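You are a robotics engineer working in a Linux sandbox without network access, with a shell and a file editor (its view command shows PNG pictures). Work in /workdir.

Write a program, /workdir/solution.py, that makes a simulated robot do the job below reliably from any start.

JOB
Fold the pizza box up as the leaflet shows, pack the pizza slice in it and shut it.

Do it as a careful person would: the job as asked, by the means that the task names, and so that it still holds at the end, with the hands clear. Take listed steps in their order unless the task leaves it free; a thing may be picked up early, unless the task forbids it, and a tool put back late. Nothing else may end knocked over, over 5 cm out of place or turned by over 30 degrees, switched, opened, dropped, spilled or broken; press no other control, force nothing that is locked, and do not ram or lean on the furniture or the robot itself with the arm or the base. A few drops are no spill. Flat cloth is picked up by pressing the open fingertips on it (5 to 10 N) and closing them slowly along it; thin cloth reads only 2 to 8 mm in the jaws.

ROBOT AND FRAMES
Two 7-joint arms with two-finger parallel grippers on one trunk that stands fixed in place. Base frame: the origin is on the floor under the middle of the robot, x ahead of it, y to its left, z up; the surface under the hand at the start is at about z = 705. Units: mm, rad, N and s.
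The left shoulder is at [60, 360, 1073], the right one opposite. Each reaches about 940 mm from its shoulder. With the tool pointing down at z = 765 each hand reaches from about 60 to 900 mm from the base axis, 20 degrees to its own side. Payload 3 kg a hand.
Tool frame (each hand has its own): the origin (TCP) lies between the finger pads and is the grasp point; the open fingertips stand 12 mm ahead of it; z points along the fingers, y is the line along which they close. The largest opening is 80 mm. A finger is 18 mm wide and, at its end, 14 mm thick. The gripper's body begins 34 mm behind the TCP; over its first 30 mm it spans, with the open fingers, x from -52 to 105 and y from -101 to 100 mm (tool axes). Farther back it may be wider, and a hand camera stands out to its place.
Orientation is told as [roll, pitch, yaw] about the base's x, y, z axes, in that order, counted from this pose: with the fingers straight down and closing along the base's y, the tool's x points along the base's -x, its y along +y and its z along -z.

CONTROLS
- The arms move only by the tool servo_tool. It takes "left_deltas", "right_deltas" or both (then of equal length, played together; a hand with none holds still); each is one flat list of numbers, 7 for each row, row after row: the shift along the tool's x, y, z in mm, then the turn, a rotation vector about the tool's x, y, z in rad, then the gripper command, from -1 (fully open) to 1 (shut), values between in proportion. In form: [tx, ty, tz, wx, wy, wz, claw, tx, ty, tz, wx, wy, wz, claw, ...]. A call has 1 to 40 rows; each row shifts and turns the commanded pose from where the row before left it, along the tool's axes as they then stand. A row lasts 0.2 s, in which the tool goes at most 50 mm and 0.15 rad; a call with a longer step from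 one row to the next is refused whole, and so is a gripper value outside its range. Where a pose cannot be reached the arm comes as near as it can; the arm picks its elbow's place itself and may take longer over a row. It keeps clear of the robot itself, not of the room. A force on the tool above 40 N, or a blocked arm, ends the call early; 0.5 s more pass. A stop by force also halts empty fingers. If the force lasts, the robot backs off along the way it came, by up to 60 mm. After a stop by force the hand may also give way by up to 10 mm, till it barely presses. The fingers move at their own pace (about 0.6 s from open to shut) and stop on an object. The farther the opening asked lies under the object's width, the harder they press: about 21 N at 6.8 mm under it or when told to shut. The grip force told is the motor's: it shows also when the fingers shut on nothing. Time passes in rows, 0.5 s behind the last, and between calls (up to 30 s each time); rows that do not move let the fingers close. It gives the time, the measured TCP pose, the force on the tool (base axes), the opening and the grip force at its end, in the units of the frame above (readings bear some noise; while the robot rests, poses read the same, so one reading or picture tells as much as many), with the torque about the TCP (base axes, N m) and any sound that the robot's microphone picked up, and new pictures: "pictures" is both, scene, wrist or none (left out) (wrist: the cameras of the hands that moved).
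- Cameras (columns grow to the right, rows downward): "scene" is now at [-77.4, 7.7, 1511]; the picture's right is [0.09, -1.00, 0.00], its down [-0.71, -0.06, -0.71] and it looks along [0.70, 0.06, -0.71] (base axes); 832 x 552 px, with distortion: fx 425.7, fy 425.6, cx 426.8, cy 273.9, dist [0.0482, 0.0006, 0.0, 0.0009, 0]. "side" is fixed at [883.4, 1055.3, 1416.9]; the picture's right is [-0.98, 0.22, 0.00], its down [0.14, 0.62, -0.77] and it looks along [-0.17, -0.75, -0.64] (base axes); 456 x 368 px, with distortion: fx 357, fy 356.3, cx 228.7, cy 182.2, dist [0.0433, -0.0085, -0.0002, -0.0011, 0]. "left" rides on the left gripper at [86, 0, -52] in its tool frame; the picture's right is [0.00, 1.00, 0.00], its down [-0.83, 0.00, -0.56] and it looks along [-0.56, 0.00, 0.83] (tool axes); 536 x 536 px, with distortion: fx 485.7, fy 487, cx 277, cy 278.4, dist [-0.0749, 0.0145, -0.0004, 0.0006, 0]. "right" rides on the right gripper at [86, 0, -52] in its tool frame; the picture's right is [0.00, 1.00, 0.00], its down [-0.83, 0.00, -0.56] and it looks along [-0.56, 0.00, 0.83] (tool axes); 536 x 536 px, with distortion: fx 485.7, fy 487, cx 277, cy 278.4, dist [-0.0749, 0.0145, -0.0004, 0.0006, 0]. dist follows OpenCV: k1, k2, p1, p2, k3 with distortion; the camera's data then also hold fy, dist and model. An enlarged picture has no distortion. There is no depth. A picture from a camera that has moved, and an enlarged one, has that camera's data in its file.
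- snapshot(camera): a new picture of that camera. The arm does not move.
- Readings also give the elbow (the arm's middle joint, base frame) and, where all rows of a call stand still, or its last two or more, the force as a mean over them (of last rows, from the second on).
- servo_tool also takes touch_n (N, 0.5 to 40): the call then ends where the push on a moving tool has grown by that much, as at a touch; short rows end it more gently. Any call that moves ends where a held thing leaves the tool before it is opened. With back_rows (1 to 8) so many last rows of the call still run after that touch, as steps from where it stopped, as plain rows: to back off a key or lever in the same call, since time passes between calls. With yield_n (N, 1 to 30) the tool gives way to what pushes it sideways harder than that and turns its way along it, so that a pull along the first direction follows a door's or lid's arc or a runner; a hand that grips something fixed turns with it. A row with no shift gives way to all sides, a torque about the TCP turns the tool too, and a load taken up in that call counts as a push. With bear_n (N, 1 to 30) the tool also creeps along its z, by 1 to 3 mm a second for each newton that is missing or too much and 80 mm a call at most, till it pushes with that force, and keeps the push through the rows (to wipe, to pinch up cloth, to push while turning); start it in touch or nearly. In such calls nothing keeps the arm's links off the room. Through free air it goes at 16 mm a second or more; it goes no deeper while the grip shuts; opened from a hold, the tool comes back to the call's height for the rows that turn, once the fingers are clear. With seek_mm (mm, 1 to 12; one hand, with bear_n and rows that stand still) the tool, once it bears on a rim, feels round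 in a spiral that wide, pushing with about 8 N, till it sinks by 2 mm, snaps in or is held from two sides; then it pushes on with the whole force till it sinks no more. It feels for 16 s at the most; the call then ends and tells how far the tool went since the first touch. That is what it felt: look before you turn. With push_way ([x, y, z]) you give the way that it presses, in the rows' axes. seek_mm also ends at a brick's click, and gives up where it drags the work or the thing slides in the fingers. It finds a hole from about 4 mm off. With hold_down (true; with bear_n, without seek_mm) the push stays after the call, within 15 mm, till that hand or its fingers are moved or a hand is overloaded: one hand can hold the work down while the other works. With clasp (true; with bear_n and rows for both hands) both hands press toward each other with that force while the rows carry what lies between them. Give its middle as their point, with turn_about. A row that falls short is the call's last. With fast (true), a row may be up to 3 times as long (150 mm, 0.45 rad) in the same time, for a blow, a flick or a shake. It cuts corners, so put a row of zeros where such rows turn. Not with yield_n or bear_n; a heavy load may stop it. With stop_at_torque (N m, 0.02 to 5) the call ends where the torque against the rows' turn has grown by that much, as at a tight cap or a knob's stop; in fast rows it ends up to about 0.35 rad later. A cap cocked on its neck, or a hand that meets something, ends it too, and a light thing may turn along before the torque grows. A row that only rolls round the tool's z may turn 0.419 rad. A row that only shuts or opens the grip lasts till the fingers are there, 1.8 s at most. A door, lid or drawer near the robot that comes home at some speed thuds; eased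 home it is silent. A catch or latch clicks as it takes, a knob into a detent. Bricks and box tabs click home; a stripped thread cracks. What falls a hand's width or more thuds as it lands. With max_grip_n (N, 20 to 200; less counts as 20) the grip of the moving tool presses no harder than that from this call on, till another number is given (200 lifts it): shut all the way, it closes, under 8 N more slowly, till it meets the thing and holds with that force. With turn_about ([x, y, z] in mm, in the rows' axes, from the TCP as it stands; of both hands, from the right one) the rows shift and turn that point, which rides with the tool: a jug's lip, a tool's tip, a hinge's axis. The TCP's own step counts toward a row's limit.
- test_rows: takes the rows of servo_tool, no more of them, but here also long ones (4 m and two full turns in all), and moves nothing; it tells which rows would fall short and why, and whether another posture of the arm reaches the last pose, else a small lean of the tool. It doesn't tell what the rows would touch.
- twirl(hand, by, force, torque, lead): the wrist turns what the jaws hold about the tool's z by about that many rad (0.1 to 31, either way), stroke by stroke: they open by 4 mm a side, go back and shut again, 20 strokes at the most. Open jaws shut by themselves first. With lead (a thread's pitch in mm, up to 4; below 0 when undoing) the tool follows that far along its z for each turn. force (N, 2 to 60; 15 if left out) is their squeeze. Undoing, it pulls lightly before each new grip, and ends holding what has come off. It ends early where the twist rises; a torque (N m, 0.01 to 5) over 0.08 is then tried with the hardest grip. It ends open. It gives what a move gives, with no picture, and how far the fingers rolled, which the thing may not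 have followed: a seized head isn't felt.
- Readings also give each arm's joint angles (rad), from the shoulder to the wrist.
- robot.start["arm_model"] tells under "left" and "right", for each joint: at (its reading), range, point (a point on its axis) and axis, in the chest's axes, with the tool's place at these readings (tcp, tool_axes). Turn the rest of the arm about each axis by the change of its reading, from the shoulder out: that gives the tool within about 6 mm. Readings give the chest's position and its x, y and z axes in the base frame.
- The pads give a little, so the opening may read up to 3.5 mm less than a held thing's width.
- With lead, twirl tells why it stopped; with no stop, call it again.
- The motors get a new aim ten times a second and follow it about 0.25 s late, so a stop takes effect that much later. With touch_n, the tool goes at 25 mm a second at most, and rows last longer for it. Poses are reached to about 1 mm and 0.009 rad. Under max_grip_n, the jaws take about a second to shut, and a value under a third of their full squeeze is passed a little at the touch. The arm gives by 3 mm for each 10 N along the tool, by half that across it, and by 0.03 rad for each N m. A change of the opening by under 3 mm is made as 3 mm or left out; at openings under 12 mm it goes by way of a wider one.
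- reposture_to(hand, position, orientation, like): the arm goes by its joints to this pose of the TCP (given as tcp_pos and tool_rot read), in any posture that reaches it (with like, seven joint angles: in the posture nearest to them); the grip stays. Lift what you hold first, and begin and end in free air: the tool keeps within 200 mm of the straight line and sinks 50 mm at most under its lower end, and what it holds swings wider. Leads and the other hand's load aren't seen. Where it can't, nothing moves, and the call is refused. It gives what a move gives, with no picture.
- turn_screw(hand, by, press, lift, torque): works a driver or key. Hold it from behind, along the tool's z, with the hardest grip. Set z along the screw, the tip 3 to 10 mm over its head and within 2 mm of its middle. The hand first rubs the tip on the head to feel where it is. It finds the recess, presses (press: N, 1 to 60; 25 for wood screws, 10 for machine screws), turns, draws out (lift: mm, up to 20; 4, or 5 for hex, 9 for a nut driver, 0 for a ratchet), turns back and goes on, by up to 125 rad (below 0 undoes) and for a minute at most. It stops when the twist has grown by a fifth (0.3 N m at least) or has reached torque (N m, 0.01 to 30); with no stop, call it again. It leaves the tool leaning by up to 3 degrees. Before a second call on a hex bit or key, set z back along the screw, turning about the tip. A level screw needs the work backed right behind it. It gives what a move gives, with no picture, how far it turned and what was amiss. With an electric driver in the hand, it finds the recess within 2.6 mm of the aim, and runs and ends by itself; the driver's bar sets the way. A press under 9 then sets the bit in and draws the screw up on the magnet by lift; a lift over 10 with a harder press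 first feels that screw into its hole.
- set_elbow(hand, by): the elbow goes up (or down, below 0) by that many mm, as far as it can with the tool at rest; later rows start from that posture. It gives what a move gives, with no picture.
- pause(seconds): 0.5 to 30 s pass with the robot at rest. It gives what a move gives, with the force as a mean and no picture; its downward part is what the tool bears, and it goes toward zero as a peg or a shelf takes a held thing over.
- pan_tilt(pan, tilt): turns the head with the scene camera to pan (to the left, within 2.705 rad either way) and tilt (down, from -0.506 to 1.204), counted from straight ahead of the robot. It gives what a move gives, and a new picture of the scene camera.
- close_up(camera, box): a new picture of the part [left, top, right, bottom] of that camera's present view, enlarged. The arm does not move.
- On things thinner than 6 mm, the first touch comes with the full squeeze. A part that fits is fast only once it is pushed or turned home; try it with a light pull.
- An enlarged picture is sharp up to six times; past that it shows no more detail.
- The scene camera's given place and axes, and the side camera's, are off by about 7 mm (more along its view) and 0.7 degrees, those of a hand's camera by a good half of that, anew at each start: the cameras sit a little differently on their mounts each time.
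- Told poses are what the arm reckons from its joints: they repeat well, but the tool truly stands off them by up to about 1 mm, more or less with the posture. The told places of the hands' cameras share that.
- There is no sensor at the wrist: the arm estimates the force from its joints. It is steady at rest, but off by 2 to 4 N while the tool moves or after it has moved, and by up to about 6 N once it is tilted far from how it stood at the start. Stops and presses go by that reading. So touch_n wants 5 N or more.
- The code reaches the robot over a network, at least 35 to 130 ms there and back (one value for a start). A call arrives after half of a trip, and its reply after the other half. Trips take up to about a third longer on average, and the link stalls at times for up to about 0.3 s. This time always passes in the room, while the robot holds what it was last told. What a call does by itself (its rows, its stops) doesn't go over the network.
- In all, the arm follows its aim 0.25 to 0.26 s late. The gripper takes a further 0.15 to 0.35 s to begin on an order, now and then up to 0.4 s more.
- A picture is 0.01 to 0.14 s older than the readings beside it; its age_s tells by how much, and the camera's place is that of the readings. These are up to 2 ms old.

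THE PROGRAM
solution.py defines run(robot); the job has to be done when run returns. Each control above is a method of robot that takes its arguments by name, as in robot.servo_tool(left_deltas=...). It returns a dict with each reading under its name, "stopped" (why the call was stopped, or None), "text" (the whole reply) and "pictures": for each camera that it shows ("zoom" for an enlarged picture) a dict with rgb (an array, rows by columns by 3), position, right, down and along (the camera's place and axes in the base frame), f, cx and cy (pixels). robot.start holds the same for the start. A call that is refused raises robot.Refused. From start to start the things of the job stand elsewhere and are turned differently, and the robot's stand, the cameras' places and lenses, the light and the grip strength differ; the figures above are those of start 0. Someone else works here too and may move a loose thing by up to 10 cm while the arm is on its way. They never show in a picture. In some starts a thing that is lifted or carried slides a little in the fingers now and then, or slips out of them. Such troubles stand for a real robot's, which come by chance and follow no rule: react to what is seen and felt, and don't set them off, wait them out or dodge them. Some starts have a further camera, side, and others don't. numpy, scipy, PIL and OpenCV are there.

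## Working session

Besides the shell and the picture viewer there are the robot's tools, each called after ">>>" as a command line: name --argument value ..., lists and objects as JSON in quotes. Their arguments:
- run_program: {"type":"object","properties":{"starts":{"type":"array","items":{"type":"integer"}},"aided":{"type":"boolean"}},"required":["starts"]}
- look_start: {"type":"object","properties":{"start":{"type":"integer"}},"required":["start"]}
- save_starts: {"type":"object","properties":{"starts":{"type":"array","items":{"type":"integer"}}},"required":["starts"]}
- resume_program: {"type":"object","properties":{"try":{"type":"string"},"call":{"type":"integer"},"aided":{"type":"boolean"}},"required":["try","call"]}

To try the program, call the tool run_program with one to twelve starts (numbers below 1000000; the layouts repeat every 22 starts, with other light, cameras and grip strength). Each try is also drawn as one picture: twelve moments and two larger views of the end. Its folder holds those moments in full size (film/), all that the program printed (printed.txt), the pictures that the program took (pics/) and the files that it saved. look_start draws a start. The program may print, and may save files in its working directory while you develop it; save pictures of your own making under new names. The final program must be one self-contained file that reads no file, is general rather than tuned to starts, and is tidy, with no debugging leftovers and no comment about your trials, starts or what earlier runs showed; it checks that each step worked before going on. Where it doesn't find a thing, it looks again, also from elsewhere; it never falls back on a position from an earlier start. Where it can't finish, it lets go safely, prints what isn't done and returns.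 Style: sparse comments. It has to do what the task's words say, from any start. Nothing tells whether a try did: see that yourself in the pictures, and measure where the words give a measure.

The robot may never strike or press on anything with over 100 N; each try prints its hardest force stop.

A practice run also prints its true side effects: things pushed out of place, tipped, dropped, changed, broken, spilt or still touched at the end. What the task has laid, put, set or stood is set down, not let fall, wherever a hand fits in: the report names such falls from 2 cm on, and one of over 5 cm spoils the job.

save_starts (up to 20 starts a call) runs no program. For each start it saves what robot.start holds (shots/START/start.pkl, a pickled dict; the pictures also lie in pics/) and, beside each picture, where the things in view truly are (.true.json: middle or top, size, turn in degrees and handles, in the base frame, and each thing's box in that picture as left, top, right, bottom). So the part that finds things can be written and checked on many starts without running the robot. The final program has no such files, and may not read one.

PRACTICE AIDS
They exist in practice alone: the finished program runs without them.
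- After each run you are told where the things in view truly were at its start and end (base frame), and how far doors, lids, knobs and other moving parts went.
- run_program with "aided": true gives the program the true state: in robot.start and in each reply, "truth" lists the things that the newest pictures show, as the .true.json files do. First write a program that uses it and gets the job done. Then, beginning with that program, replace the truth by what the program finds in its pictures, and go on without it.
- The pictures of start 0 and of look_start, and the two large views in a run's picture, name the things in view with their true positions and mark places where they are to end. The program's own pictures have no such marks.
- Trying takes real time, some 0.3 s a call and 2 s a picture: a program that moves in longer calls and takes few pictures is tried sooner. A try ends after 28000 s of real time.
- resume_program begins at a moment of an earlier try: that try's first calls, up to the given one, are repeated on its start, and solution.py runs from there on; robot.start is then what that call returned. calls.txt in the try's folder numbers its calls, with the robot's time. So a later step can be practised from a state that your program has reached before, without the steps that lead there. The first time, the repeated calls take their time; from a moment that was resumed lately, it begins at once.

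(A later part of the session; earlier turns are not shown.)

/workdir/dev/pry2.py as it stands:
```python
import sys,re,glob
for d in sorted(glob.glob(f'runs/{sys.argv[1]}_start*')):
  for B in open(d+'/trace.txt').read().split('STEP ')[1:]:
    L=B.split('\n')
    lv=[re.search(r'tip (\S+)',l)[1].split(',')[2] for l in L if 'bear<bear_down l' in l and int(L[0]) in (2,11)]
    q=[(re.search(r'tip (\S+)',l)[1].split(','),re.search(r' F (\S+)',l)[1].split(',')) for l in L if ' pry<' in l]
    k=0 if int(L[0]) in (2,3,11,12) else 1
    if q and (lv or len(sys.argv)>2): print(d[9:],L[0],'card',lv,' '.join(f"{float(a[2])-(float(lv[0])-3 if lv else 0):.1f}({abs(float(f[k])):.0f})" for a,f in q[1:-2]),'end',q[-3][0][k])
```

>>> run_program --starts '[252,30,234,8,210,32,36,37,34,120]' --aided true

```text
start 252: the program ran to its end; ended at 139 s after 70 calls; force stops 0; side effects: slice box inner is still touched; picture: runs/088_start252/film.png
truly, at the start (base frame, mm): pizza box middle [609.0, 229.0, 706.0], turned 5.0 degrees; pizza slice middle [569.0, -84.0, 726.0], turned -86.0 degrees; pizza box inside top [609.0, 230.0, 708.0], turned 5.0 degrees; pizza box left back ear middle [494.0, 318.0, 706.0], turned to 0.0 degrees (shut 90.0, open 0.0); pizza box back wall middle [599.0, 332.0, 706.0], turned to -0.0 degrees (shut 90.0, open 0.0); pizza box left side middle [503.0, 219.0, 706.0], turned to -0.0 degrees (shut 90.0, open 0.0); pizza box left lid wing middle [496.0, 424.0, 706.0], turned to 0.0 degrees (shut 90.0, open 0.0); pizza box lid middle [590.0, 430.0, 706.0], turned to 0.0 degrees (shut 90.0, open 0.0); pizza plate middle [573.0, -84.0, 714.0], turned -86.0 degrees; pizza box right back ear middle [705.0, 338.0, 706.0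], turned to 0.0 degrees (shut 90.0, open 0.0); coffee mill crank middle [740.0, -437.0, 903.0], turned to 0.0 degrees (shut 0.0, open 360.0); pizza box right side middle [715.0, 239.0, 706.0], turned to -0.0 degrees (shut 90.0, open 0.0); pizza box left front ear middle [513.0, 119.0, 706.0], turned to -0.0 degrees (shut 90.0, open 0.0); pizza box right lid wing middle [683.0, 442.0, 706.0], turned to 0.0 degrees (shut 90.0, open 0.0); pizza box front wall middle [619.0, 125.0, 706.0], turned to -0.0 degrees (shut 90.0, open 0.0); coffee mill middle [740.0, -370.0, 788.0], turned -90.0 degrees
truly, at the end (base frame, mm): pizza box middle [536.0, 230.0, 707.0], turned -11.0 degrees; pizza slice middle [569.0, -84.0, 726.0], turned -86.0 degrees; pizza box inside top [536.0, 232.0, 708.0], turned -11.0 degrees; pizza box inner wall middle [505.0, 64.0, 706.0], turned to 0.2 degrees (shut 90.0, open 0.0); pizza box wall top middle [511.0, 96.0, 706.0], turned to -0.2 degrees (shut 90.0, open 0.0); pizza box front wall middle [517.0, 128.0, 707.0], turned to -0.0 degrees (shut 90.0, open 0.0); pizza box left front ear middle [435.0, 148.0, 736.0], turned to -12.2 degrees (shut 90.0, open 0.0); pizza box right front ear middle [622.0, 112.0, 707.0], turned to 1.2 degrees (shut 90.0, open 0.0); pizza plate middle [573.0, -84.0, 714.0], turned -86.0 degrees; pizza box left side middle [460.0, 245.0, 736.0], turned to 87.4 degrees (shut 90.0, open 0.0); pizza box right side middle [640.0, 211.0, 707.0], turned to 0.0 degrees (shut 90.0, open 0.0); pizza box back wall middle [555.0, 332.0, 707.0], turned to -0.0 degrees (shut 90.0, open 0.0); pizza box left back ear middle [472.0, 344.0, 736.0], turned to -12.3 degrees (shut 90.0, open 0.0); pizza box lid middle [573.0,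 429.0, 707.0], turned to -0.0 degrees (shut 90.0, open 0.0); pizza box right back ear middle [659.0, 309.0, 707.0], turned to 0.3 degrees (shut 90.0, open 0.0); pizza box lid flap middle [591.0, 521.0, 707.0], turned to 0.0 degrees (shut 90.0, open 0.0)
truly, parts that move: pizza box left back ear turns from 90 (shut) to 0 (open) degrees: 0 at the start, -27.8 to 0 on the way, -12.3 at the end; pizza box back wall turns from 90 (shut) to 0 (open) degrees: -0 at the start, -0.1 to -0 on the way, -0 at the end; pizza box left side turns from 90 (shut) to 0 (open) degrees: -0 at the start, -0 to 148.4 on the way, 87.4 at the end; pizza box left lid wing turns from 90 (shut) to 0 (open) degrees: 0 at the start, 0 to 0 on the way, 0 at the end; pizza box lid turns from 90 (shut) to 0 (open) degrees: 0 at the start, 0 to 0.1 on the way, -0 at the end; pizza box right back ear turns from 90 (shut) to 0 (open) degrees: 0 at the start, 0 to 0.3 on the way, 0.3 at the end; coffee mill crank turns from 0 (shut) to 360 (open) degrees: 0 at the start, 0 to 0 on the way, 0 at the end; pizza box right side turns from 90 (shut) to 0 (open) degrees: -0 at the start, -0 to -0 on the way, 0 at the end
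[0] edge 377 plate [570. -84.] [573.0, -84.0, 714.0] [1] cal -0.8,2.8,0.3 at [529. 234.  -9.] W(-1.0,2.8,0.4) [2] near=34/34 (-1.6,3.6,0.7 q1.0)  (-1.2,3.1,0.4 q1.0) The box is folded, packed and shut.

start 30: the program ran to its end; ended at 136 s after 68 calls; force stops 0; side effects: slice box inner is still touched; picture: runs/088_start30/film.png
truly, at the start (base frame, mm): pizza box middle [630.0, 131.0, 706.0], turned 10.0 degrees; pizza slice middle [586.0, -232.0, 726.0], turned -85.0 degrees; pizza box inside top [630.0, 133.0, 708.0], turned 10.0 degrees; pizza plate middle [590.0, -232.0, 714.0], turned -85.0 degrees; pizza box back wall middle [612.0, 234.0, 706.0], turned to -0.0 degrees (shut 90.0, open 0.0); pizza box lid middle [595.0, 331.0, 706.0], turned to 0.0 degrees (shut 90.0, open 0.0); pizza box left back ear middle [508.0, 212.0, 706.0], turned to 0.0 degrees (shut 90.0, open 0.0); pizza box right back ear middle [717.0, 248.0, 706.0], turned to 0.0 degrees (shut 90.0, open 0.0); pizza box left lid wing middle [502.0, 318.0, 706.0], turned to 0.0 degrees (shut 90.0, open 0.0); pizza box right lid wing middle [688.0, 350.0, 706.0], turned to 0.0 degrees (shut 90.0, open 0.0); pizza box left side middle [525.0, 113.0, 706.0], turned to -0.0 degrees (shut 90.0, open 0.0); pizza box right side middle [735.0, 150.0, 706.0], turned to -0.0 degrees (shut 90.0, open 0.0); pizza box inner wall middle [659.0, -35.0, 706.0], turned to -0.0 degrees (shut 90.0, open 0.0); pizza box lid flap middle [579.0, 423.0, 706.0], turned to 0.0 degrees (shut 90.0, open 0.0); pizza box wall top middle [654.0, -3.0, 706.0], turned to -0.0 degrees (shut 90.0, open 0.0); pizza box front wall middle [648.0, 29.0, 706.0], turned to -0.0 degrees (shut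 90.0, open 0.0)
truly, at the end (base frame, mm): pizza box middle [542.0, 184.0, 707.0], turned -1.0 degrees; pizza slice middle [586.0, -232.0, 726.0], turned -85.0 degrees; pizza box inside top [542.0, 185.0, 708.0], turned -1.0 degrees; pizza box inner wall middle [540.0, 14.0, 706.0], turned to 0.2 degrees (shut 90.0, open 0.0); pizza box wall top middle [540.0, 47.0, 706.0], turned to -0.2 degrees (shut 90.0, open 0.0); pizza box front wall middle [541.0, 80.0, 707.0], turned to -0.0 degrees (shut 90.0, open 0.0); pizza box left front ear middle [457.0, 85.0, 736.0], turned to -12.8 degrees (shut 90.0, open 0.0); pizza box right front ear middle [647.0, 82.0, 707.0], turned to 1.3 degrees (shut 90.0, open 0.0); pizza box left side middle [465.0, 185.0, 736.0], turned to 87.8 degrees (shut 90.0, open 0.0); pizza box right side middle [648.0, 182.0, 707.0], turned to 0.0 degrees (shut 90.0, open 0.0); pizza plate middle [590.0, -232.0, 714.0], turned -85.0 degrees; pizza box back wall middle [544.0, 287.0, 707.0], turned to -0.0 degrees (shut 90.0, open 0.0); pizza box lid middle [545.0, 386.0, 707.0], turned to -0.0 degrees (shut 90.0, open 0.0); pizza box left back ear middle [459.0, 284.0, 736.0], turned to -12.9 degrees (shut 90.0, open 0.0); pizza box lid flap middle [546.0, 479.0, 707.0], turned to 0.0 degrees (shut 90.0, open 0.0); pizza box right back ear middle [649.0, 282.0, 707.0], turned to 0.3 degrees (shut 90.0, open 0.0)
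truly, parts that move: pizza box back wall turns from 90 (shut) to 0 (open) degrees: -0 at the start, -0 to 0.2 on the way, -0 at the end; pizza box lid turns from 90 (shut) to 0 (open) degrees: 0 at the start, 0 to 0 on the way, -0 at the end; pizza box left back ear turns from 90 (shut) to 0 (open) degrees: 0 at the start, -28.9 to 0 on the way, -12.9 at the end; pizza box right back ear turns from 90 (shut) to 0 (open) degrees: 0 at the start, 0 to 0.3 on the way, 0.3 at the end; pizza box left lid wing turns from 90 (shut) to 0 (open) degrees: 0 at the start, 0 to 0 on the way, 0 at the end; pizza box right lid wing turns from 90 (shut) to 0 (open) degrees: 0 at the start, 0 to 0 on the way, 0 at the end; pizza box left side turns from 90 (shut) to 0 (open) degrees: -0 at the start, -0 to 148.7 on the way, 87.8 at the end; pizza box right side turns from 90 (shut) to 0 (open) degrees: -0 at the start, -0 to -0 on the way, 0 at the end
[0] edge 386 plate [ 594. -232.] [590.0, -232.0, 714.0] [1] cal 0.8,0.7,0.3 at [535. 184.   1.] W(0.6,1.3,0.2) [2] near=34/34 (-0.1,1.0,0.5 q1.0)  (0.0,1.2,0.2 q1.0) The box is folded, packed and shut.

start 234: the program ran to its end; ended at 187 s after 98 calls; force stops 0; side effects: slice box inner is still touched; picture: runs/088_start234/film.png
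truly, at the start (base frame, mm): pizza box middle [577.0, 104.0, 706.0], turned 28.0 degrees; pizza slice middle [599.0, -220.0, 726.0], turned -93.0 degrees; pizza box inside top [577.0, 105.0, 708.0], turned 28.0 degrees; pizza plate middle [604.0, -220.0, 714.0], turned -93.0 degrees; pizza box lid middle [484.0, 283.0, 706.0], turned to 0.0 degrees (shut 90.0, open 0.0); pizza box left lid wing middle [399.0, 242.0, 706.0], turned to 0.0 degrees (shut 90.0, open 0.0); pizza box back wall middle [529.0, 196.0, 706.0], turned to -0.0 degrees (shut 90.0, open 0.0); pizza box left back ear middle [437.0, 143.0, 706.0], turned to 0.0 degrees (shut 90.0, open 0.0); pizza box lid flap middle [440.0, 366.0, 706.0], turned to -0.0 degrees (shut 90.0, open 0.0); pizza box right lid wing middle [565.0, 330.0, 706.0], turned to 0.0 degrees (shut 90.0, open 0.0); pizza box inner wall middle [656.0, -46.0, 706.0], turned to -0.0 degrees (shut 90.0, open 0.0); pizza box right back ear middle [625.0, 242.0, 706.0], turned to 0.0 degrees (shut 90.0, open 0.0); pizza box left front ear middle [530.0, -34.0, 706.0], turned to -0.0 degrees (shut 90.0, open 0.0); pizza box wall top middle [641.0, -17.0, 706.0], turned to -0.0 degrees (shut 90.0, open 0.0); pizza box left side middle [483.0, 55.0, 706.0], turned to -0.0 degrees (shut 90.0, open 0.0); coffee mill crank middle [740.0, -587.0, 903.0], turned to 0.0 degrees (shut 0.0, open 360.0)
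truly, at the end (base frame, mm): pizza box middle [532.0, 187.0, 707.0], turned -1.0 degrees; pizza box inside top [532.0, 188.0, 708.0], turned -1.0 degrees; pizza box inner wall middle [529.0, 17.0, 706.0], turned to 0.2 degrees (shut 90.0, open 0.0); pizza box wall top middle [530.0, 50.0, 706.0], turned to -0.2 degrees (shut 90.0, open 0.0); pizza box front wall middle [530.0, 83.0, 707.0], turned to -0.0 degrees (shut 90.0, open 0.0); pizza box left front ear middle [446.0, 88.0, 736.0], turned to -12.0 degrees (shut 90.0, open 0.0); pizza box right front ear middle [636.0, 85.0, 707.0], turned to 1.3 degrees (shut 90.0, open 0.0); pizza box left side middle [454.0, 188.0, 736.0], turned to 87.4 degrees (shut 90.0, open 0.0); pizza box right side middle [638.0, 185.0, 707.0], turned to 0.0 degrees (shut 90.0, open 0.0); pizza plate middle [604.0, -220.0, 714.0], turned -93.0 degrees; pizza box back wall middle [533.0, 290.0, 707.0], turned to -0.0 degrees (shut 90.0, open 0.0); pizza box lid middle [534.0, 389.0, 707.0], turned to -0.0 degrees (shut 90.0, open 0.0); pizza box left back ear middle [449.0, 287.0, 736.0], turned to -12.1 degrees (shut 90.0, open 0.0); pizza box lid flap middle [536.0, 482.0, 707.0], turned to 0.0 degrees (shut 90.0, open 0.0); pizza box right back ear middle [639.0, 285.0, 707.0], turned to 0.3 degrees (shut 90.0, open 0.0); pizza box left lid wing middle [440.0, 393.0, 707.0], turned to 0.0 degrees (shut 90.0, open 0.0)
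truly, parts that move: pizza box lid turns from 90 (shut) to 0 (open) degrees: 0 at the start, 0 to 0.1 on the way, -0 at the end; pizza box left lid wing turns from 90 (shut) to 0 (open) degrees: 0 at the start, 0 to 0 on the way, 0 at the end; pizza box back wall turns from 90 (shut) to 0 (open) degrees: -0 at the start, -0.1 to -0 on the way, -0 at the end; pizza box left back ear turns from 90 (shut) to 0 (open) degrees: 0 at the start, -27.8 to 0 on the way, -12.1 at the end; pizza box lid flap turns from 90 (shut) to 0 (open) degrees: -0 at the start, -0 to -0 on the way, 0 at the end; pizza box right lid wing turns from 90 (shut) to 0 (open) degrees: 0 at the start, 0 to 0 on the way, 0 at the end; pizza box inner wall turns from 90 (shut) to 0 (open) degrees: -0 at the start, -0 to 0.2 on the way, 0.2 at the end; pizza box right back ear turns from 90 (shut) to 0 (open) degrees: 0 at the start, 0 to 0.3 on the way, 0.3 at the end
[0] edge 378 plate [ 596. -217.] [604.0, -220.0, 714.0] [1] cal -0.8,1.0,0.2 at [522. 187.   1.] W(-0.9,1.7,0.2) [2] near=-0/0 (-0.6,1.6,0.2 q1.0)   the panel has stayed at -0 degrees
near=-0/0 (-1.0,1.6,0.1 q1.0) [2] near=34/34 (-1.6,1.6,0.4 q1.0)  (-0.9,1.0,-0.0 q1.0) The box is folded, packed and shut.

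start 8: the program ran to its end; ended at 140 s after 71 calls; force stops 0; side effects: slice box inner is still touched; picture: runs/088_start8/film.png
truly, at the start (base frame, mm): pizza box middle [630.0, 131.0, 706.0], turned 10.0 degrees; pizza slice middle [586.0, -232.0, 726.0], turned -85.0 degrees; pizza box inside top [630.0, 133.0, 708.0], turned 10.0 degrees; pizza box left back ear middle [508.0, 212.0, 706.0], turned to 0.0 degrees (shut 90.0, open 0.0); pizza box left lid wing middle [502.0, 318.0, 706.0], turned to 0.0 degrees (shut 90.0, open 0.0); pizza plate middle [590.0, -232.0, 714.0], turned -85.0 degrees; pizza box left side middle [525.0, 113.0, 706.0], turned to -0.0 degrees (shut 90.0, open 0.0); pizza box back wall middle [612.0, 234.0, 706.0], turned to -0.0 degrees (shut 90.0, open 0.0); pizza box lid middle [595.0, 331.0, 706.0], turned to 0.0 degrees (shut 90.0, open 0.0); pizza box lid flap middle [579.0, 423.0, 706.0], turned to 0.0 degrees (shut 90.0, open 0.0); pizza box left front ear middle [543.0, 15.0, 706.0], turned to -0.0 degrees (shut 90.0, open 0.0); pizza box right lid wing middle [688.0, 350.0, 706.0], turned to 0.0 degrees (shut 90.0, open 0.0); pizza box right back ear middle [717.0, 248.0, 706.0], turned to 0.0 degrees (shut 90.0, open 0.0); pizza box inner wall middle [659.0, -35.0, 706.0], turned to -0.0 degrees (shut 90.0, open 0.0); pizza box front wall middle [648.0, 29.0, 706.0], turned to -0.0 degrees (shut 90.0, open 0.0); pizza box wall top middle [654.0, -3.0, 706.0], turned to -0.0 degrees (shut 90.0, open 0.0)
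truly, at the end (base frame, mm): pizza box middle [521.0, 182.0, 707.0], turned -1.0 degrees; pizza slice middle [586.0, -232.0, 726.0], turned -85.0 degrees; pizza box inside top [521.0, 184.0, 708.0], turned -1.0 degrees; pizza box inner wall middle [517.0, 13.0, 706.0], turned to 0.2 degrees (shut 90.0, open 0.0); pizza box wall top middle [518.0, 45.0, 706.0], turned to -0.2 degrees (shut 90.0, open 0.0); pizza box front wall middle [519.0, 78.0, 707.0], turned to -0.0 degrees (shut 90.0, open 0.0); pizza box left front ear middle [435.0, 84.0, 736.0], turned to -11.3 degrees (shut 90.0, open 0.0); pizza box right front ear middle [625.0, 80.0, 707.0], turned to 1.3 degrees (shut 90.0, open 0.0); pizza box left side middle [443.0, 184.0, 736.0], turned to 87.1 degrees (shut 90.0, open 0.0); pizza box right side middle [627.0, 180.0, 707.0], turned to 0.0 degrees (shut 90.0, open 0.0); pizza plate middle [590.0, -232.0, 714.0], turned -85.0 degrees; pizza box back wall middle [523.0, 286.0, 707.0], turned to -0.0 degrees (shut 90.0, open 0.0); pizza box lid middle [525.0, 384.0, 707.0], turned to -0.0 degrees (shut 90.0, open 0.0); pizza box left back ear middle [439.0, 283.0, 736.0], turned to -11.4 degrees (shut 90.0, open 0.0); pizza box lid flap middle [527.0, 478.0, 707.0], turned to 0.0 degrees (shut 90.0, open 0.0); pizza box right back ear middle [629.0, 280.0, 707.0], turned to 0.2 degrees (shut 90.0, open 0.0)
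truly, parts that move: pizza box left back ear turns from 90 (shut) to 0 (open) degrees: 0 at the start, -26.9 to 0 on the way, -11.4 at the end; pizza box left lid wing turns from 90 (shut) to 0 (open) degrees: 0 at the start, 0 to 0.1 on the way, 0.1 at the end; pizza box left side turns from 90 (shut) to 0 (open) degrees: -0 at the start, -0 to 147.6 on the way, 87.1 at the end; pizza box back wall turns from 90 (shut) to 0 (open) degrees: -0 at the start, -0.2 to -0 on the way, -0 at the end; pizza box lid turns from 90 (shut) to 0 (open) degrees: 0 at the start, 0 to 0.1 on the way, -0 at the end; pizza box lid flap turns from 90 (shut) to 0 (open) degrees: 0 at the start, 0 to 0 on the way, 0 at the end; pizza box left front ear turns from 90 (shut) to 0 (open) degrees: -0 at the start, -26.6 to 0.3 on the way, -11.3 at the end; pizza box right lid wing turns from 90 (shut) to 0 (open) degrees: 0 at the start, 0 to 0 on the way, 0 at the end
[0] edge 372 plate [ 583. -234.] [590.0, -232.0, 714.0] [1] cal -0.5,0.3,-0.3 at [511. 182.  -0.] W(-0.4,0.8,-0.3) [2] near=34/33 (-1.1,0.9,-0.1 q0.9)  (-0.4,1.6,-0.5 q0.9) The box is folded, packed and shut.

start 210: the program ran to its end; ended at 171 s after 84 calls; force stops 0; side effects: slice box inner is still touched; picture: runs/088_start210/film.png
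truly, at the start (base frame, mm): pizza box middle [601.0, 223.0, 706.0], turned 26.0 degrees; pizza slice middle [560.0, -74.0, 726.0], turned -89.0 degrees; pizza box inside top [601.0, 225.0, 708.0], turned 26.0 degrees; pizza plate middle [565.0, -74.0, 714.0], turned -89.0 degrees; pizza box left lid wing middle [428.0, 368.0, 706.0], turned to 0.0 degrees (shut 90.0, open 0.0); pizza box left back ear middle [463.0, 268.0, 706.0], turned to 0.0 degrees (shut 90.0, open 0.0); pizza box left front ear middle [549.0, 87.0, 706.0], turned to -0.0 degrees (shut 90.0, open 0.0); pizza box lid middle [514.0, 406.0, 706.0], turned to 0.0 degrees (shut 90.0, open 0.0); pizza box back wall middle [557.0, 317.0, 706.0], turned to -0.0 degrees (shut 90.0, open 0.0); pizza box left side middle [506.0, 177.0, 706.0], turned to -0.0 degrees (shut 90.0, open 0.0); pizza box lid flap middle [474.0, 490.0, 706.0], turned to 0.0 degrees (shut 90.0, open 0.0); pizza box right lid wing middle [598.0, 449.0, 706.0], turned to 0.0 degrees (shut 90.0, open 0.0); pizza box inner wall middle [675.0, 71.0, 706.0], turned to -0.0 degrees (shut 90.0, open 0.0); pizza box right back ear middle [654.0, 359.0, 706.0], turned to 0.0 degrees (shut 90.0, open 0.0); pizza box wall top middle [660.0, 100.0, 706.0], turned to -0.0 degrees (shut 90.0, open 0.0); pizza box front wall middle [646.0, 130.0, 706.0], turned to -0.0 degrees (shut 90.0, open 0.0)
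truly, at the end (base frame, mm): pizza box middle [537.0, 242.0, 707.0], turned -13.0 degrees; pizza slice middle [560.0, -74.0, 726.0], turned -89.0 degrees; pizza box inside top [538.0, 244.0, 708.0], turned -13.0 degrees; pizza box inner wall middle [501.0, 77.0, 706.0], turned to 0.2 degrees (shut 90.0, open 0.0); pizza box wall top middle [508.0, 109.0, 706.0], turned to -0.2 degrees (shut 90.0, open 0.0); pizza box front wall middle [515.0, 141.0, 707.0], turned to -0.0 degrees (shut 90.0, open 0.0); pizza box left front ear middle [434.0, 163.0, 736.0], turned to -10.3 degrees (shut 90.0, open 0.0); pizza box right front ear middle [619.0, 121.0, 707.0], turned to 1.2 degrees (shut 90.0, open 0.0); pizza plate middle [565.0, -74.0, 714.0], turned -89.0 degrees; pizza box left side middle [461.0, 259.0, 736.0], turned to 86.8 degrees (shut 90.0, open 0.0); pizza box right side middle [641.0, 219.0, 707.0], turned to 0.0 degrees (shut 90.0, open 0.0); pump tray middle [686.0, 70.0, 558.0], turned 0.0 degrees; pizza box back wall middle [560.0, 343.0, 707.0], turned to -0.0 degrees (shut 90.0, open 0.0); pizza box lid middle [581.0, 440.0, 707.0], turned to -0.0 degrees (shut 90.0, open 0.0); pizza box left back ear middle [477.0, 357.0, 736.0], turned to -10.4 degrees (shut 90.0, open 0.0); pizza box lid flap middle [601.0, 531.0, 707.0], turned to 0.0 degrees (shut 90.0, open 0.0)
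truly, parts that move: pizza box left lid wing turns from 90 (shut) to 0 (open) degrees: 0 at the start, 0 to 0.1 on the way, 0.1 at the end; pizza box left back ear turns from 90 (shut) to 0 (open) degrees: 0 at the start, -25.1 to 0 on the way, -10.4 at the end; pizza box left front ear turns from 90 (shut) to 0 (open) degrees: -0 at the start, -24.9 to 0.5 on the way, -10.3 at the end; pizza box lid turns from 90 (shut) to 0 (open) degrees: 0 at the start, 0 to 0.1 on the way, -0 at the end; pizza box back wall turns from 90 (shut) to 0 (open) degrees: -0 at the start, -0.2 to -0 on the way, -0 at the end; pizza box left side turns from 90 (shut) to 0 (open) degrees: -0 at the start, -0 to 147.1 on the way, 86.8 at the end; pizza box lid flap turns from 90 (shut) to 0 (open) degrees: 0 at the start, 0 to 0 on the way, 0 at the end; pizza box right lid wing turns from 90 (shut) to 0 (open) degrees: 0 at the start, 0 to 0 on the way, 0 at the end
[0] edge 385 plate [564. -74.] [565.0, -74.0, 714.0] [1] cal -0.3,1.2,-0.1 at [530. 245. -11.] W(-0.7,0.9,-0.2) [2] near=34/33 (-1.3,0.8,0.1 q1.0)  (-0.4,0.4,0.0 q1.0) The box is folded, packed and shut.

start 32: the program ran to its end; ended at 137 s after 69 calls; force stops 0; side effects: slice box inner is still touched; picture: runs/088_start32/film.png
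truly, at the start (base frame, mm): pizza box middle [609.0, 229.0, 706.0], turned 5.0 degrees; pizza slice middle [569.0, -84.0, 726.0], turned -86.0 degrees; pizza box inside top [609.0, 230.0, 708.0], turned 5.0 degrees; coffee mill crank middle [740.0, -437.0, 903.0], turned to 0.0 degrees (shut 0.0, open 360.0); pizza plate middle [573.0, -84.0, 714.0], turned -86.0 degrees; pizza box left back ear middle [494.0, 318.0, 706.0], turned to 0.0 degrees (shut 90.0, open 0.0); pizza box left side middle [503.0, 219.0, 706.0], turned to -0.0 degrees (shut 90.0, open 0.0); pizza box left lid wing middle [496.0, 424.0, 706.0], turned to 0.0 degrees (shut 90.0, open 0.0); pizza box back wall middle [599.0, 332.0, 706.0], turned to -0.0 degrees (shut 90.0, open 0.0); coffee mill middle [740.0, -370.0, 788.0], turned -90.0 degrees; coffee mill drawer middle [718.0, -370.0, 737.0], slid to 0.0 (shut 0.0, open 75.0); pizza box lid middle [590.0, 430.0, 706.0], turned to 0.0 degrees (shut 90.0, open 0.0); pizza box left front ear middle [513.0, 119.0, 706.0], turned to -0.0 degrees (shut 90.0, open 0.0); pizza box inner wall middle [625.0, 60.0, 706.0], turned to -0.0 degrees (shut 90.0, open 0.0); pizza box right back ear middle [705.0, 338.0, 706.0], turned to 0.0 degrees (shut 90.0, open 0.0); pizza box lid flap middle [581.0, 523.0, 706.0], turned to 0.0 degrees (shut 90.0, open 0.0)
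truly, at the end (base frame, mm): pizza box middle [535.0, 238.0, 707.0], turned -10.0 degrees; pizza slice middle [569.0, -84.0, 726.0], turned -86.0 degrees; pizza box inside top [535.0, 240.0, 708.0], turned -10.0 degrees; pizza box inner wall middle [507.0, 72.0, 706.0], turned to 0.2 degrees (shut 90.0, open 0.0); pizza box wall top middle [512.0, 104.0, 706.0], turned to -0.2 degrees (shut 90.0, open 0.0); pizza box front wall middle [518.0, 136.0, 707.0], turned to -0.0 degrees (shut 90.0, open 0.0); pizza box left front ear middle [436.0, 154.0, 736.0], turned to -11.5 degrees (shut 90.0, open 0.0); pizza box right front ear middle [623.0, 122.0, 707.0], turned to 1.3 degrees (shut 90.0, open 0.0); pizza plate middle [573.0, -84.0, 714.0], turned -86.0 degrees; pizza box left side middle [458.0, 251.0, 736.0], turned to 87.2 degrees (shut 90.0, open 0.0); pizza box right side middle [640.0, 221.0, 707.0], turned to 0.0 degrees (shut 90.0, open 0.0); pizza box back wall middle [552.0, 341.0, 707.0], turned to -0.0 degrees (shut 90.0, open 0.0); pizza box lid middle [569.0, 438.0, 707.0], turned to -0.0 degrees (shut 90.0, open 0.0); pizza box left back ear middle [469.0, 350.0, 736.0], turned to -11.7 degrees (shut 90.0, open 0.0); pizza box lid flap middle [584.0, 530.0, 707.0], turned to 0.0 degrees (shut 90.0, open 0.0); pizza box right back ear middle [656.0, 319.0, 707.0], turned to 0.3 degrees (shut 90.0, open 0.0)
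truly, parts that move: coffee mill crank turns from 0 (shut) to 360 (open) degrees: 0 at the start, 0 to 0 on the way, 0 at the end; pizza box left back ear turns from 90 (shut) to 0 (open) degrees: 0 at the start, -27.4 to 0 on the way, -11.7 at the end; pizza box left side turns from 90 (shut) to 0 (open) degrees: -0 at the start, -0 to 147.8 on the way, 87.2 at the end; pizza box left lid wing turns from 90 (shut) to 0 (open) degrees: 0 at the start, 0 to 0 on the way, 0 at the end; pizza box back wall turns from 90 (shut) to 0 (open) degrees: -0 at the start, -0 to 0.2 on the way, -0 at the end; coffee mill drawer slides from 0 (shut) to 75 (open) mm: 0 at the start, 0 to 0 on the way, 0 at the end; pizza box lid turns from 90 (shut) to 0 (open) degrees: 0 at the start, 0 to 0.1 on the way, -0 at the end; pizza box left front ear turns from 90 (shut) to 0 (open) degrees: -0 at the start, -27.1 to 0.1 on the way, -11.5 at the end
[0] edge 379 plate [570. -84.] [573.0, -84.0, 714.0] [1] cal -0.4,0.5,0.2 at [529. 240.  -8.] W(-0.7,0.9,-0.1) [2] near=34/34 (-1.3,1.5,0.2 q1.0)  (-1.2,0.8,-0.2 q1.0) The box is folded, packed and shut.

start 36: the program ran to its end; ended at 136 s after 68 calls; force stops 0; side effects: slice box inner is still touched; picture: runs/088_start36/film.png
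truly, at the start (base frame, mm): pizza box middle [577.0, 104.0, 706.0], turned 28.0 degrees; pizza slice middle [599.0, -220.0, 726.0], turned -93.0 degrees; pizza box inside top [577.0, 105.0, 708.0], turned 28.0 degrees; pizza plate middle [604.0, -220.0, 714.0], turned -93.0 degrees; pizza box right back ear middle [625.0, 242.0, 706.0], turned to 0.0 degrees (shut 90.0, open 0.0); pizza box back wall middle [529.0, 196.0, 706.0], turned to -0.0 degrees (shut 90.0, open 0.0); pizza box right lid wing middle [565.0, 330.0, 706.0], turned to 0.0 degrees (shut 90.0, open 0.0); pizza box left front ear middle [530.0, -34.0, 706.0], turned to -0.0 degrees (shut 90.0, open 0.0); pizza box lid middle [484.0, 283.0, 706.0], turned to 0.0 degrees (shut 90.0, open 0.0); pizza box right side middle [672.0, 153.0, 706.0], turned to -0.0 degrees (shut 90.0, open 0.0); pizza box inner wall middle [656.0, -46.0, 706.0], turned to -0.0 degrees (shut 90.0, open 0.0); pizza box left back ear middle [437.0, 143.0, 706.0], turned to 0.0 degrees (shut 90.0, open 0.0); pizza box wall top middle [641.0, -17.0, 706.0], turned to -0.0 degrees (shut 90.0, open 0.0); pizza box left lid wing middle [399.0, 242.0, 706.0], turned to 0.0 degrees (shut 90.0, open 0.0); pizza box lid flap middle [440.0, 366.0, 706.0], turned to -0.0 degrees (shut 90.0, open 0.0); pizza box front wall middle [626.0, 12.0, 706.0], turned to -0.0 degrees (shut 90.0, open 0.0)
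truly, at the end (base frame, mm): pizza box middle [531.0, 180.0, 707.0], turned 0.0 degrees; pizza box inside top [531.0, 182.0, 708.0], turned 0.0 degrees; pizza box inner wall middle [531.0, 11.0, 706.0], turned to 0.2 degrees (shut 90.0, open 0.0); pizza box wall top middle [531.0, 44.0, 706.0], turned to -0.2 degrees (shut 90.0, open 0.0); pizza box front wall middle [531.0, 77.0, 707.0], turned to -0.0 degrees (shut 90.0, open 0.0); pizza box left front ear middle [447.0, 81.0, 736.0], turned to -12.3 degrees (shut 90.0, open 0.0); pizza box right front ear middle [637.0, 80.0, 707.0], turned to 0.8 degrees (shut 90.0, open 0.0); pizza box left side middle [453.0, 180.0, 736.0], turned to 87.6 degrees (shut 90.0, open 0.0); pizza box right side middle [637.0, 180.0, 707.0], turned to 0.0 degrees (shut 90.0, open 0.0); pizza plate middle [604.0, -220.0, 714.0], turned -93.0 degrees; pizza box back wall middle [531.0, 284.0, 707.0], turned to -0.0 degrees (shut 90.0, open 0.0); pizza box lid middle [531.0, 383.0, 707.0], turned to -0.0 degrees (shut 90.0, open 0.0); pizza box left back ear middle [447.0, 280.0, 736.0], turned to -12.3 degrees (shut 90.0, open 0.0); pizza box lid flap middle [531.0, 476.0, 707.0], turned to 0.0 degrees (shut 90.0, open 0.0); pizza box right back ear middle [637.0, 281.0, 707.0], turned to 0.3 degrees (shut 90.0, open 0.0); pizza box left lid wing middle [437.0, 386.0, 707.0], turned to 0.0 degrees (shut 90.0, open 0.0)
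truly, parts that move: pizza box right back ear turns from 90 (shut) to 0 (open) degrees: 0 at the start, 0 to 0.3 on the way, 0.3 at the end; pizza box back wall turns from 90 (shut) to 0 (open) degrees: -0 at the start, -0 to -0 on the way, -0 at the end; pizza box right lid wing turns from 90 (shut) to 0 (open) degrees: 0 at the start, 0 to 0 on the way, 0 at the end; pizza box left front ear turns from 90 (shut) to 0 (open) degrees: -0 at the start, -27.8 to 0.1 on the way, -12.3 at the end; pizza box lid turns from 90 (shut) to 0 (open) degrees: 0 at the start, 0 to 0 on the way, -0 at the end; pizza box right side turns from 90 (shut) to 0 (open) degrees: -0 at the start, -0 to -0 on the way, 0 at the end; pizza box inner wall turns from 90 (shut) to 0 (open) degrees: -0 at the start, -0 to 0.2 on the way, 0.2 at the end; pizza box left back ear turns from 90 (shut) to 0 (open) degrees: 0 at the start, -27.8 to 0 on the way, -12.3 at the end
[0] edge 377 plate [ 601. -223.] [604.0, -220.0, 714.0] [1] cal 1.1,-0.0,0.2 at [524. 180.   1.] W(0.1,0.4,-0.0) [2] near=34/34 (-0.2,1.2,0.3 q1.0)  (0.4,0.6,0.0 q1.0) The box is folded, packed and shut.

start 37: the program ran to its end; ended at 144 s after 70 calls; force stops 0; side effects: slice box inner is still touched; picture: runs/088_start37/film.png
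truly, at the start (base frame, mm): pizza box middle [619.0, 116.0, 706.0], turned -6.0 degrees; pizza slice middle [610.0, -229.0, 726.0], turned -107.0 degrees; pizza box inside top [619.0, 118.0, 708.0], turned -6.0 degrees; pizza plate middle [614.0, -231.0, 714.0], turned -107.0 degrees; pizza box left back ear middle [524.0, 227.0, 706.0], turned to 0.0 degrees (shut 90.0, open 0.0); pizza box inner wall middle [600.0, -52.0, 706.0], turned to -0.0 degrees (shut 90.0, open 0.0); pizza box left side middle [513.0, 128.0, 706.0], turned to -0.0 degrees (shut 90.0, open 0.0); pizza box wall top middle [604.0, -20.0, 706.0], turned to -0.0 degrees (shut 90.0, open 0.0); pizza box back wall middle [630.0, 219.0, 706.0], turned to -0.0 degrees (shut 90.0, open 0.0); pizza box left lid wing middle [547.0, 331.0, 706.0], turned to 0.0 degrees (shut 90.0, open 0.0); pizza box front wall middle [607.0, 13.0, 706.0], turned to -0.0 degrees (shut 90.0, open 0.0); pizza box left front ear middle [502.0, 28.0, 706.0], turned to -0.0 degrees (shut 90.0, open 0.0); pizza box lid middle [640.0, 317.0, 706.0], turned to 0.0 degrees (shut 90.0, open 0.0); pizza box right front ear middle [713.0, 5.0, 706.0], turned to -0.0 degrees (shut 90.0, open 0.0); pizza box right back ear middle [735.0, 204.0, 706.0], turned to 0.0 degrees (shut 90.0, open 0.0); pizza box right side middle [724.0, 105.0, 706.0], turned to -0.0 degrees (shut 90.0, open 0.0)
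truly, at the end (base frame, mm): pizza box middle [532.0, 176.0, 707.0], turned 0.0 degrees; pizza slice middle [610.0, -229.0, 726.0], turned -107.0 degrees; pizza box inside top [532.0, 178.0, 708.0], turned 0.0 degrees; pizza box inner wall middle [531.0, 7.0, 706.0], turned to 0.2 degrees (shut 90.0, open 0.0); pizza box wall top middle [531.0, 40.0, 706.0], turned to -0.2 degrees (shut 90.0, open 0.0); pizza box front wall middle [531.0, 72.0, 707.0], turned to -0.0 degrees (shut 90.0, open 0.0); pizza box left front ear middle [447.0, 77.0, 736.0], turned to -12.3 degrees (shut 90.0, open 0.0); pizza box right front ear middle [637.0, 75.0, 707.0], turned to 1.3 degrees (shut 90.0, open 0.0); pizza box left side middle [454.0, 177.0, 736.0], turned to 87.5 degrees (shut 90.0, open 0.0); pizza box right side middle [638.0, 175.0, 707.0], turned to 0.0 degrees (shut 90.0, open 0.0); pizza plate middle [614.0, -231.0, 714.0], turned -107.0 degrees; pizza box back wall middle [533.0, 280.0, 707.0], turned to -0.0 degrees (shut 90.0, open 0.0); pizza box lid middle [533.0, 378.0, 707.0], turned to -0.0 degrees (shut 90.0, open 0.0); pizza box left back ear middle [449.0, 276.0, 736.0], turned to -12.4 degrees (shut 90.0, open 0.0); pizza box lid flap middle [534.0, 472.0, 707.0], turned to 0.0 degrees (shut 90.0, open 0.0); pizza box right back ear middle [639.0, 276.0, 707.0], turned to 0.3 degrees (shut 90.0, open 0.0)
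truly, parts that move: pizza box left back ear turns from 90 (shut) to 0 (open) degrees: 0 at the start, -27.8 to 0 on the way, -12.4 at the end; pizza box inner wall turns from 90 (shut) to 0 (open) degrees: -0 at the start, -0 to 0.2 on the way, 0.2 at the end; pizza box left side turns from 90 (shut) to 0 (open) degrees: -0 at the start, -0 to 148.3 on the way, 87.5 at the end; pizza box wall top turns from 90 (shut) to 0 (open) degrees: -0 at the start, -0.2 to 0.1 on the way, -0.2 at the end; pizza box back wall turns from 90 (shut) to 0 (open) degrees: -0 at the start, -0.2 to -0 on the way, -0 at the end; pizza box left lid wing turns from 90 (shut) to 0 (open) degrees: 0 at the start, 0 to 0 on the way, 0 at the end; pizza box front wall turns from 90 (shut) to 0 (open) degrees: -0 at the start, -0 to 0.1 on the way, -0 at the end; pizza box left front ear turns from 90 (shut) to 0 (open) degrees: -0 at the start, -27.8 to 0.1 on the way, -12.3 at the end
[0] edge 384 plate [ 614. -229.] [614.0, -231.0, 714.0] [1] cal -0.4,0.3,0.1 at [524. 176.   1.] W(-0.7,0.4,-0.1) [2] near=34/33 (-0.8,0.6,0.2 q1.0)  (-0.6,0.3,-0.1 q1.0) The box is folded, packed and shut.

start 34: the program ran to its end; ended at 130 s after 63 calls; force stops 0; side effects: slice box inner is still touched; picture: runs/088_start34/film.png
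truly, at the start (base frame, mm): pizza box middle [601.0, 223.0, 706.0], turned 26.0 degrees; pizza slice middle [560.0, -74.0, 726.0], turned -89.0 degrees; pizza box inside top [601.0, 225.0, 708.0], turned 26.0 degrees; pizza box left back ear middle [463.0, 268.0, 706.0], turned to 0.0 degrees (shut 90.0, open 0.0); pizza box left lid wing middle [428.0, 368.0, 706.0], turned to 0.0 degrees (shut 90.0, open 0.0); pizza box back wall middle [557.0, 317.0, 706.0], turned to -0.0 degrees (shut 90.0, open 0.0); pizza box left side middle [506.0, 177.0, 706.0], turned to -0.0 degrees (shut 90.0, open 0.0); pizza plate middle [565.0, -74.0, 714.0], turned -89.0 degrees; pizza box lid middle [514.0, 406.0, 706.0], turned to 0.0 degrees (shut 90.0, open 0.0); pizza box left front ear middle [549.0, 87.0, 706.0], turned to -0.0 degrees (shut 90.0, open 0.0); pizza box lid flap middle [474.0, 490.0, 706.0], turned to 0.0 degrees (shut 90.0, open 0.0); pizza box right back ear middle [654.0, 359.0, 706.0], turned to 0.0 degrees (shut 90.0, open 0.0); pizza box right lid wing middle [598.0, 449.0, 706.0], turned to 0.0 degrees (shut 90.0, open 0.0); pizza box front wall middle [646.0, 130.0, 706.0], turned to -0.0 degrees (shut 90.0, open 0.0); pizza box right side middle [697.0, 269.0, 706.0], turned to -0.0 degrees (shut 90.0, open 0.0); pizza box inner wall middle [675.0, 71.0, 706.0], turned to -0.0 degrees (shut 90.0, open 0.0)
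truly, at the end (base frame, mm): pizza box middle [536.0, 248.0, 707.0], turned -9.0 degrees; pizza slice middle [560.0, -74.0, 726.0], turned -89.0 degrees; pizza box inside top [536.0, 249.0, 708.0], turned -9.0 degrees; pizza box inner wall middle [511.0, 81.0, 706.0], turned to 0.2 degrees (shut 90.0, open 0.0); pizza box wall top middle [515.0, 113.0, 706.0], turned to -0.2 degrees (shut 90.0, open 0.0); pizza box front wall middle [520.0, 145.0, 707.0], turned to -0.0 degrees (shut 90.0, open 0.0); pizza box left front ear middle [438.0, 162.0, 736.0], turned to -12.6 degrees (shut 90.0, open 0.0); pizza box right front ear middle [626.0, 133.0, 707.0], turned to 1.3 degrees (shut 90.0, open 0.0); pizza plate middle [565.0, -74.0, 714.0], turned -89.0 degrees; pizza box left side middle [459.0, 259.0, 736.0], turned to 87.7 degrees (shut 90.0, open 0.0); pizza box right side middle [641.0, 232.0, 707.0], turned to 0.0 degrees (shut 90.0, open 0.0); pizza box back wall middle [552.0, 350.0, 707.0], turned to 0.0 degrees (shut 90.0, open 0.0); pizza box lid middle [566.0, 448.0, 707.0], turned to -0.0 degrees (shut 90.0, open 0.0); pizza box left back ear middle [468.0, 359.0, 736.0], turned to -12.7 degrees (shut 90.0, open 0.0); pizza box lid flap middle [580.0, 540.0, 707.0], turned to 0.0 degrees (shut 90.0, open 0.0); pizza box right back ear middle [656.0, 331.0, 707.0], turned to 0.2 degrees (shut 90.0, open 0.0)
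truly, parts that move: pizza box left back ear turns from 90 (shut) to 0 (open) degrees: 0 at the start, -28.5 to 0 on the way, -12.7 at the end; pizza box left lid wing turns from 90 (shut) to 0 (open) degrees: 0 at the start, 0 to 0.1 on the way, 0.1 at the end; pizza box back wall turns from 90 (shut) to 0 (open) degrees: -0 at the start, -0 to -0 on the way, 0 at the end; pizza box left side turns from 90 (shut) to 0 (open) degrees: -0 at the start, -0 to 148.6 on the way, 87.7 at the end; pizza box lid turns from 90 (shut) to 0 (open) degrees: 0 at the start, 0 to 0 on the way, -0 at the end; pizza box left front ear turns from 90 (shut) to 0 (open) degrees: -0 at the start, -28.1 to 0.3 on the way, -12.6 at the end; pizza box lid flap turns from 90 (shut) to 0 (open) degrees: 0 at the start, 0 to 0 on the way, 0 at the end; pizza box right back ear turns from 90 (shut) to 0 (open) degrees: 0 at the start, 0 to 0.2 on the way, 0.2 at the end
[0] edge 384 plate [567. -68.] [565.0, -74.0, 714.0] [1] cal -0.7,0.7,-0.4 at [529. 249.  -8.] W(-0.5,1.2,-0.5) [2] near=34/34 (-1.6,1.1,-0.3 q1.0)  (-1.3,1.5,-0.5 q1.0) The box is folded, packed and shut.

start 120: the program ran to its end; ended at 144 s after 68 calls; force stops 0; side effects: slice box inner is still touched; picture: runs/088_start120/film.png
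truly, at the start (base frame, mm): pizza box middle [609.0, 229.0, 706.0], turned 5.0 degrees; pizza slice middle [569.0, -84.0, 726.0], turned -86.0 degrees; pizza box inside top [609.0, 230.0, 708.0], turned 5.0 degrees; pizza box left lid wing middle [496.0, 424.0, 706.0], turned to 0.0 degrees (shut 90.0, open 0.0); pizza box left back ear middle [494.0, 318.0, 706.0], turned to 0.0 degrees (shut 90.0, open 0.0); pizza box lid middle [590.0, 430.0, 706.0], turned to 0.0 degrees (shut 90.0, open 0.0); pizza box back wall middle [599.0, 332.0, 706.0], turned to -0.0 degrees (shut 90.0, open 0.0); pizza box lid flap middle [581.0, 523.0, 706.0], turned to 0.0 degrees (shut 90.0, open 0.0); pizza box left side middle [503.0, 219.0, 706.0], turned to -0.0 degrees (shut 90.0, open 0.0); pizza plate middle [573.0, -84.0, 714.0], turned -86.0 degrees; pizza box right lid wing middle [683.0, 442.0, 706.0], turned to 0.0 degrees (shut 90.0, open 0.0); pizza box left front ear middle [513.0, 119.0, 706.0], turned to -0.0 degrees (shut 90.0, open 0.0); pizza box right back ear middle [705.0, 338.0, 706.0], turned to 0.0 degrees (shut 90.0, open 0.0); pizza box inner wall middle [625.0, 60.0, 706.0], turned to -0.0 degrees (shut 90.0, open 0.0); pizza box wall top middle [622.0, 92.0, 706.0], turned to -0.0 degrees (shut 90.0, open 0.0); pizza box front wall middle [619.0, 125.0, 706.0], turned to -0.0 degrees (shut 90.0, open 0.0)
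truly, at the end (base frame, mm): pizza box middle [542.0, 227.0, 707.0], turned -9.0 degrees; pizza slice middle [569.0, -84.0, 726.0], turned -86.0 degrees; pizza box inside top [542.0, 228.0, 708.0], turned -9.0 degrees; pizza box inner wall middle [514.0, 60.0, 706.0], turned to 0.2 degrees (shut 90.0, open 0.0); pizza box wall top middle [520.0, 92.0, 706.0], turned to -0.2 degrees (shut 90.0, open 0.0); pizza box front wall middle [525.0, 124.0, 707.0], turned to -0.0 degrees (shut 90.0, open 0.0); pizza box left front ear middle [443.0, 142.0, 736.0], turned to -12.3 degrees (shut 90.0, open 0.0); pizza box right front ear middle [630.0, 111.0, 707.0], turned to 1.3 degrees (shut 90.0, open 0.0); pizza plate middle [573.0, -84.0, 714.0], turned -86.0 degrees; pizza box left side middle [465.0, 240.0, 736.0], turned to 87.5 degrees (shut 90.0, open 0.0); pizza box right side middle [647.0, 209.0, 707.0], turned to 0.0 degrees (shut 90.0, open 0.0); pizza box back wall middle [559.0, 329.0, 707.0], turned to -0.0 degrees (shut 90.0, open 0.0); pizza box lid middle [575.0, 426.0, 707.0], turned to -0.0 degrees (shut 90.0, open 0.0); pizza box left back ear middle [475.0, 339.0, 736.0], turned to -12.4 degrees (shut 90.0, open 0.0); pizza box lid flap middle [591.0, 519.0, 707.0], turned to 0.0 degrees (shut 90.0, open 0.0); pizza box right back ear middle [663.0, 308.0, 707.0], turned to 0.4 degrees (shut 90.0, open 0.0)
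truly, parts that move: pizza box left lid wing turns from 90 (shut) to 0 (open) degrees: 0 at the start, 0 to 0.1 on the way, 0.1 at the end; pizza box left back ear turns from 90 (shut) to 0 (open) degrees: 0 at the start, -27.8 to 0 on the way, -12.4 at the end; pizza box lid turns from 90 (shut) to 0 (open) degrees: 0 at the start, 0 to 0 on the way, -0 at the end; pizza box back wall turns from 90 (shut) to 0 (open) degrees: -0 at the start, -0 to -0 on the way, -0 at the end; pizza box lid flap turns from 90 (shut) to 0 (open) degrees: 0 at the start, 0 to 0 on the way, 0 at the end; pizza box left side turns from 90 (shut) to 0 (open) degrees: -0 at the start, -0 to 148.3 on the way, 87.5 at the end; pizza box right lid wing turns from 90 (shut) to 0 (open) degrees: 0 at the start, 0 to 0.1 on the way, 0.1 at the end; pizza box left front ear turns from 90 (shut) to 0 (open) degrees: -0 at the start, -27.8 to 0.2 on the way, -12.3 at the end
[0] edge 387 plate [574. -89.] [573.0, -84.0, 714.0] [1] cal 0.7,0.6,0.1 at [538. 227.  -9.] W(-0.0,0.7,0.0) [2] near=34/32 (-0.8,0.5,0.0 q1.0)  (-0.6,0.8,-0.1 q1.0) The box is folded, packed and shut.
```

```bash
cd /workdir; src/mk; python3 dev/pry2.py 088
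```

```text
start120 2 card ['3.4'] 1.4(0) 2.1(1) 1.4(1) 1.5(2) 1.3(4) 1.4(7) 1.6(10) end -147.0
start210 2 card ['4.1'] 2.3(1) 2.1(1) 1.5(1) 2.0(1) 2.2(1) 1.7(1) 1.5(6) 1.4(8) 1.5(10) 1.6(13) end -144.3
start234 2 card ['3.2'] 2.7(1) 2.0(0) 2.6(1) 1.6(0) 2.0(0) 2.0(1) 1.6(4) 1.9(5) 1.7(8) 1.7(9) 2.4(13) end -142.6
start234 2 card ['3.2'] 2.3(1) 2.0(1) 2.2(1) 1.3(0) 1.7(2) 1.5(1) 1.5(1) 1.5(3) 1.0(8) 1.0(8) end -144.4
start252 2 card ['2.2'] 1.9(1) 1.6(0) 1.9(0) 2.0(0) 2.2(0) 1.5(1) 1.5(6) 1.6(7) 1.4(8) 1.5(9) end -143.6
start30 2 card ['3.7'] 1.9(2) 1.8(2) 1.8(2) 2.1(2) 1.7(0) 1.2(4) 1.3(5) 1.1(7) end -145.7
start32 2 card ['3.3'] 1.8(1) 1.6(1) 1.7(0) 2.0(0) 1.5(0) 1.6(4) 1.4(7) 1.4(8) 1.6(9) end -144.2
start34 2 card ['3.8'] 2.4(1) 2.0(1) 2.4(2) 1.9(2) 1.7(2) 1.8(0) 1.7(3) 1.7(4) 1.7(6) 1.5(8) end -144.7
start36 2 card ['3.9'] 1.6(1) 1.1(2) 1.5(2) 1.6(2) 1.5(2) 1.3(4) 1.2(6) 1.3(7) 1.4(9) 1.2(10) 1.2(11) end -143.1
start37 2 card ['3.7'] 2.7(0) 2.2(0) 1.7(1) 2.3(0) 2.2(1) 1.9(4) 1.8(5) 1.6(8) 1.6(10) end -144.6
start8 2 card ['3.4'] 2.2(1) 2.6(1) 2.1(1) 1.8(1) 1.8(0) 1.9(3) 1.6(5) 1.6(6) 1.5(9) 1.6(11) end -143.1
```

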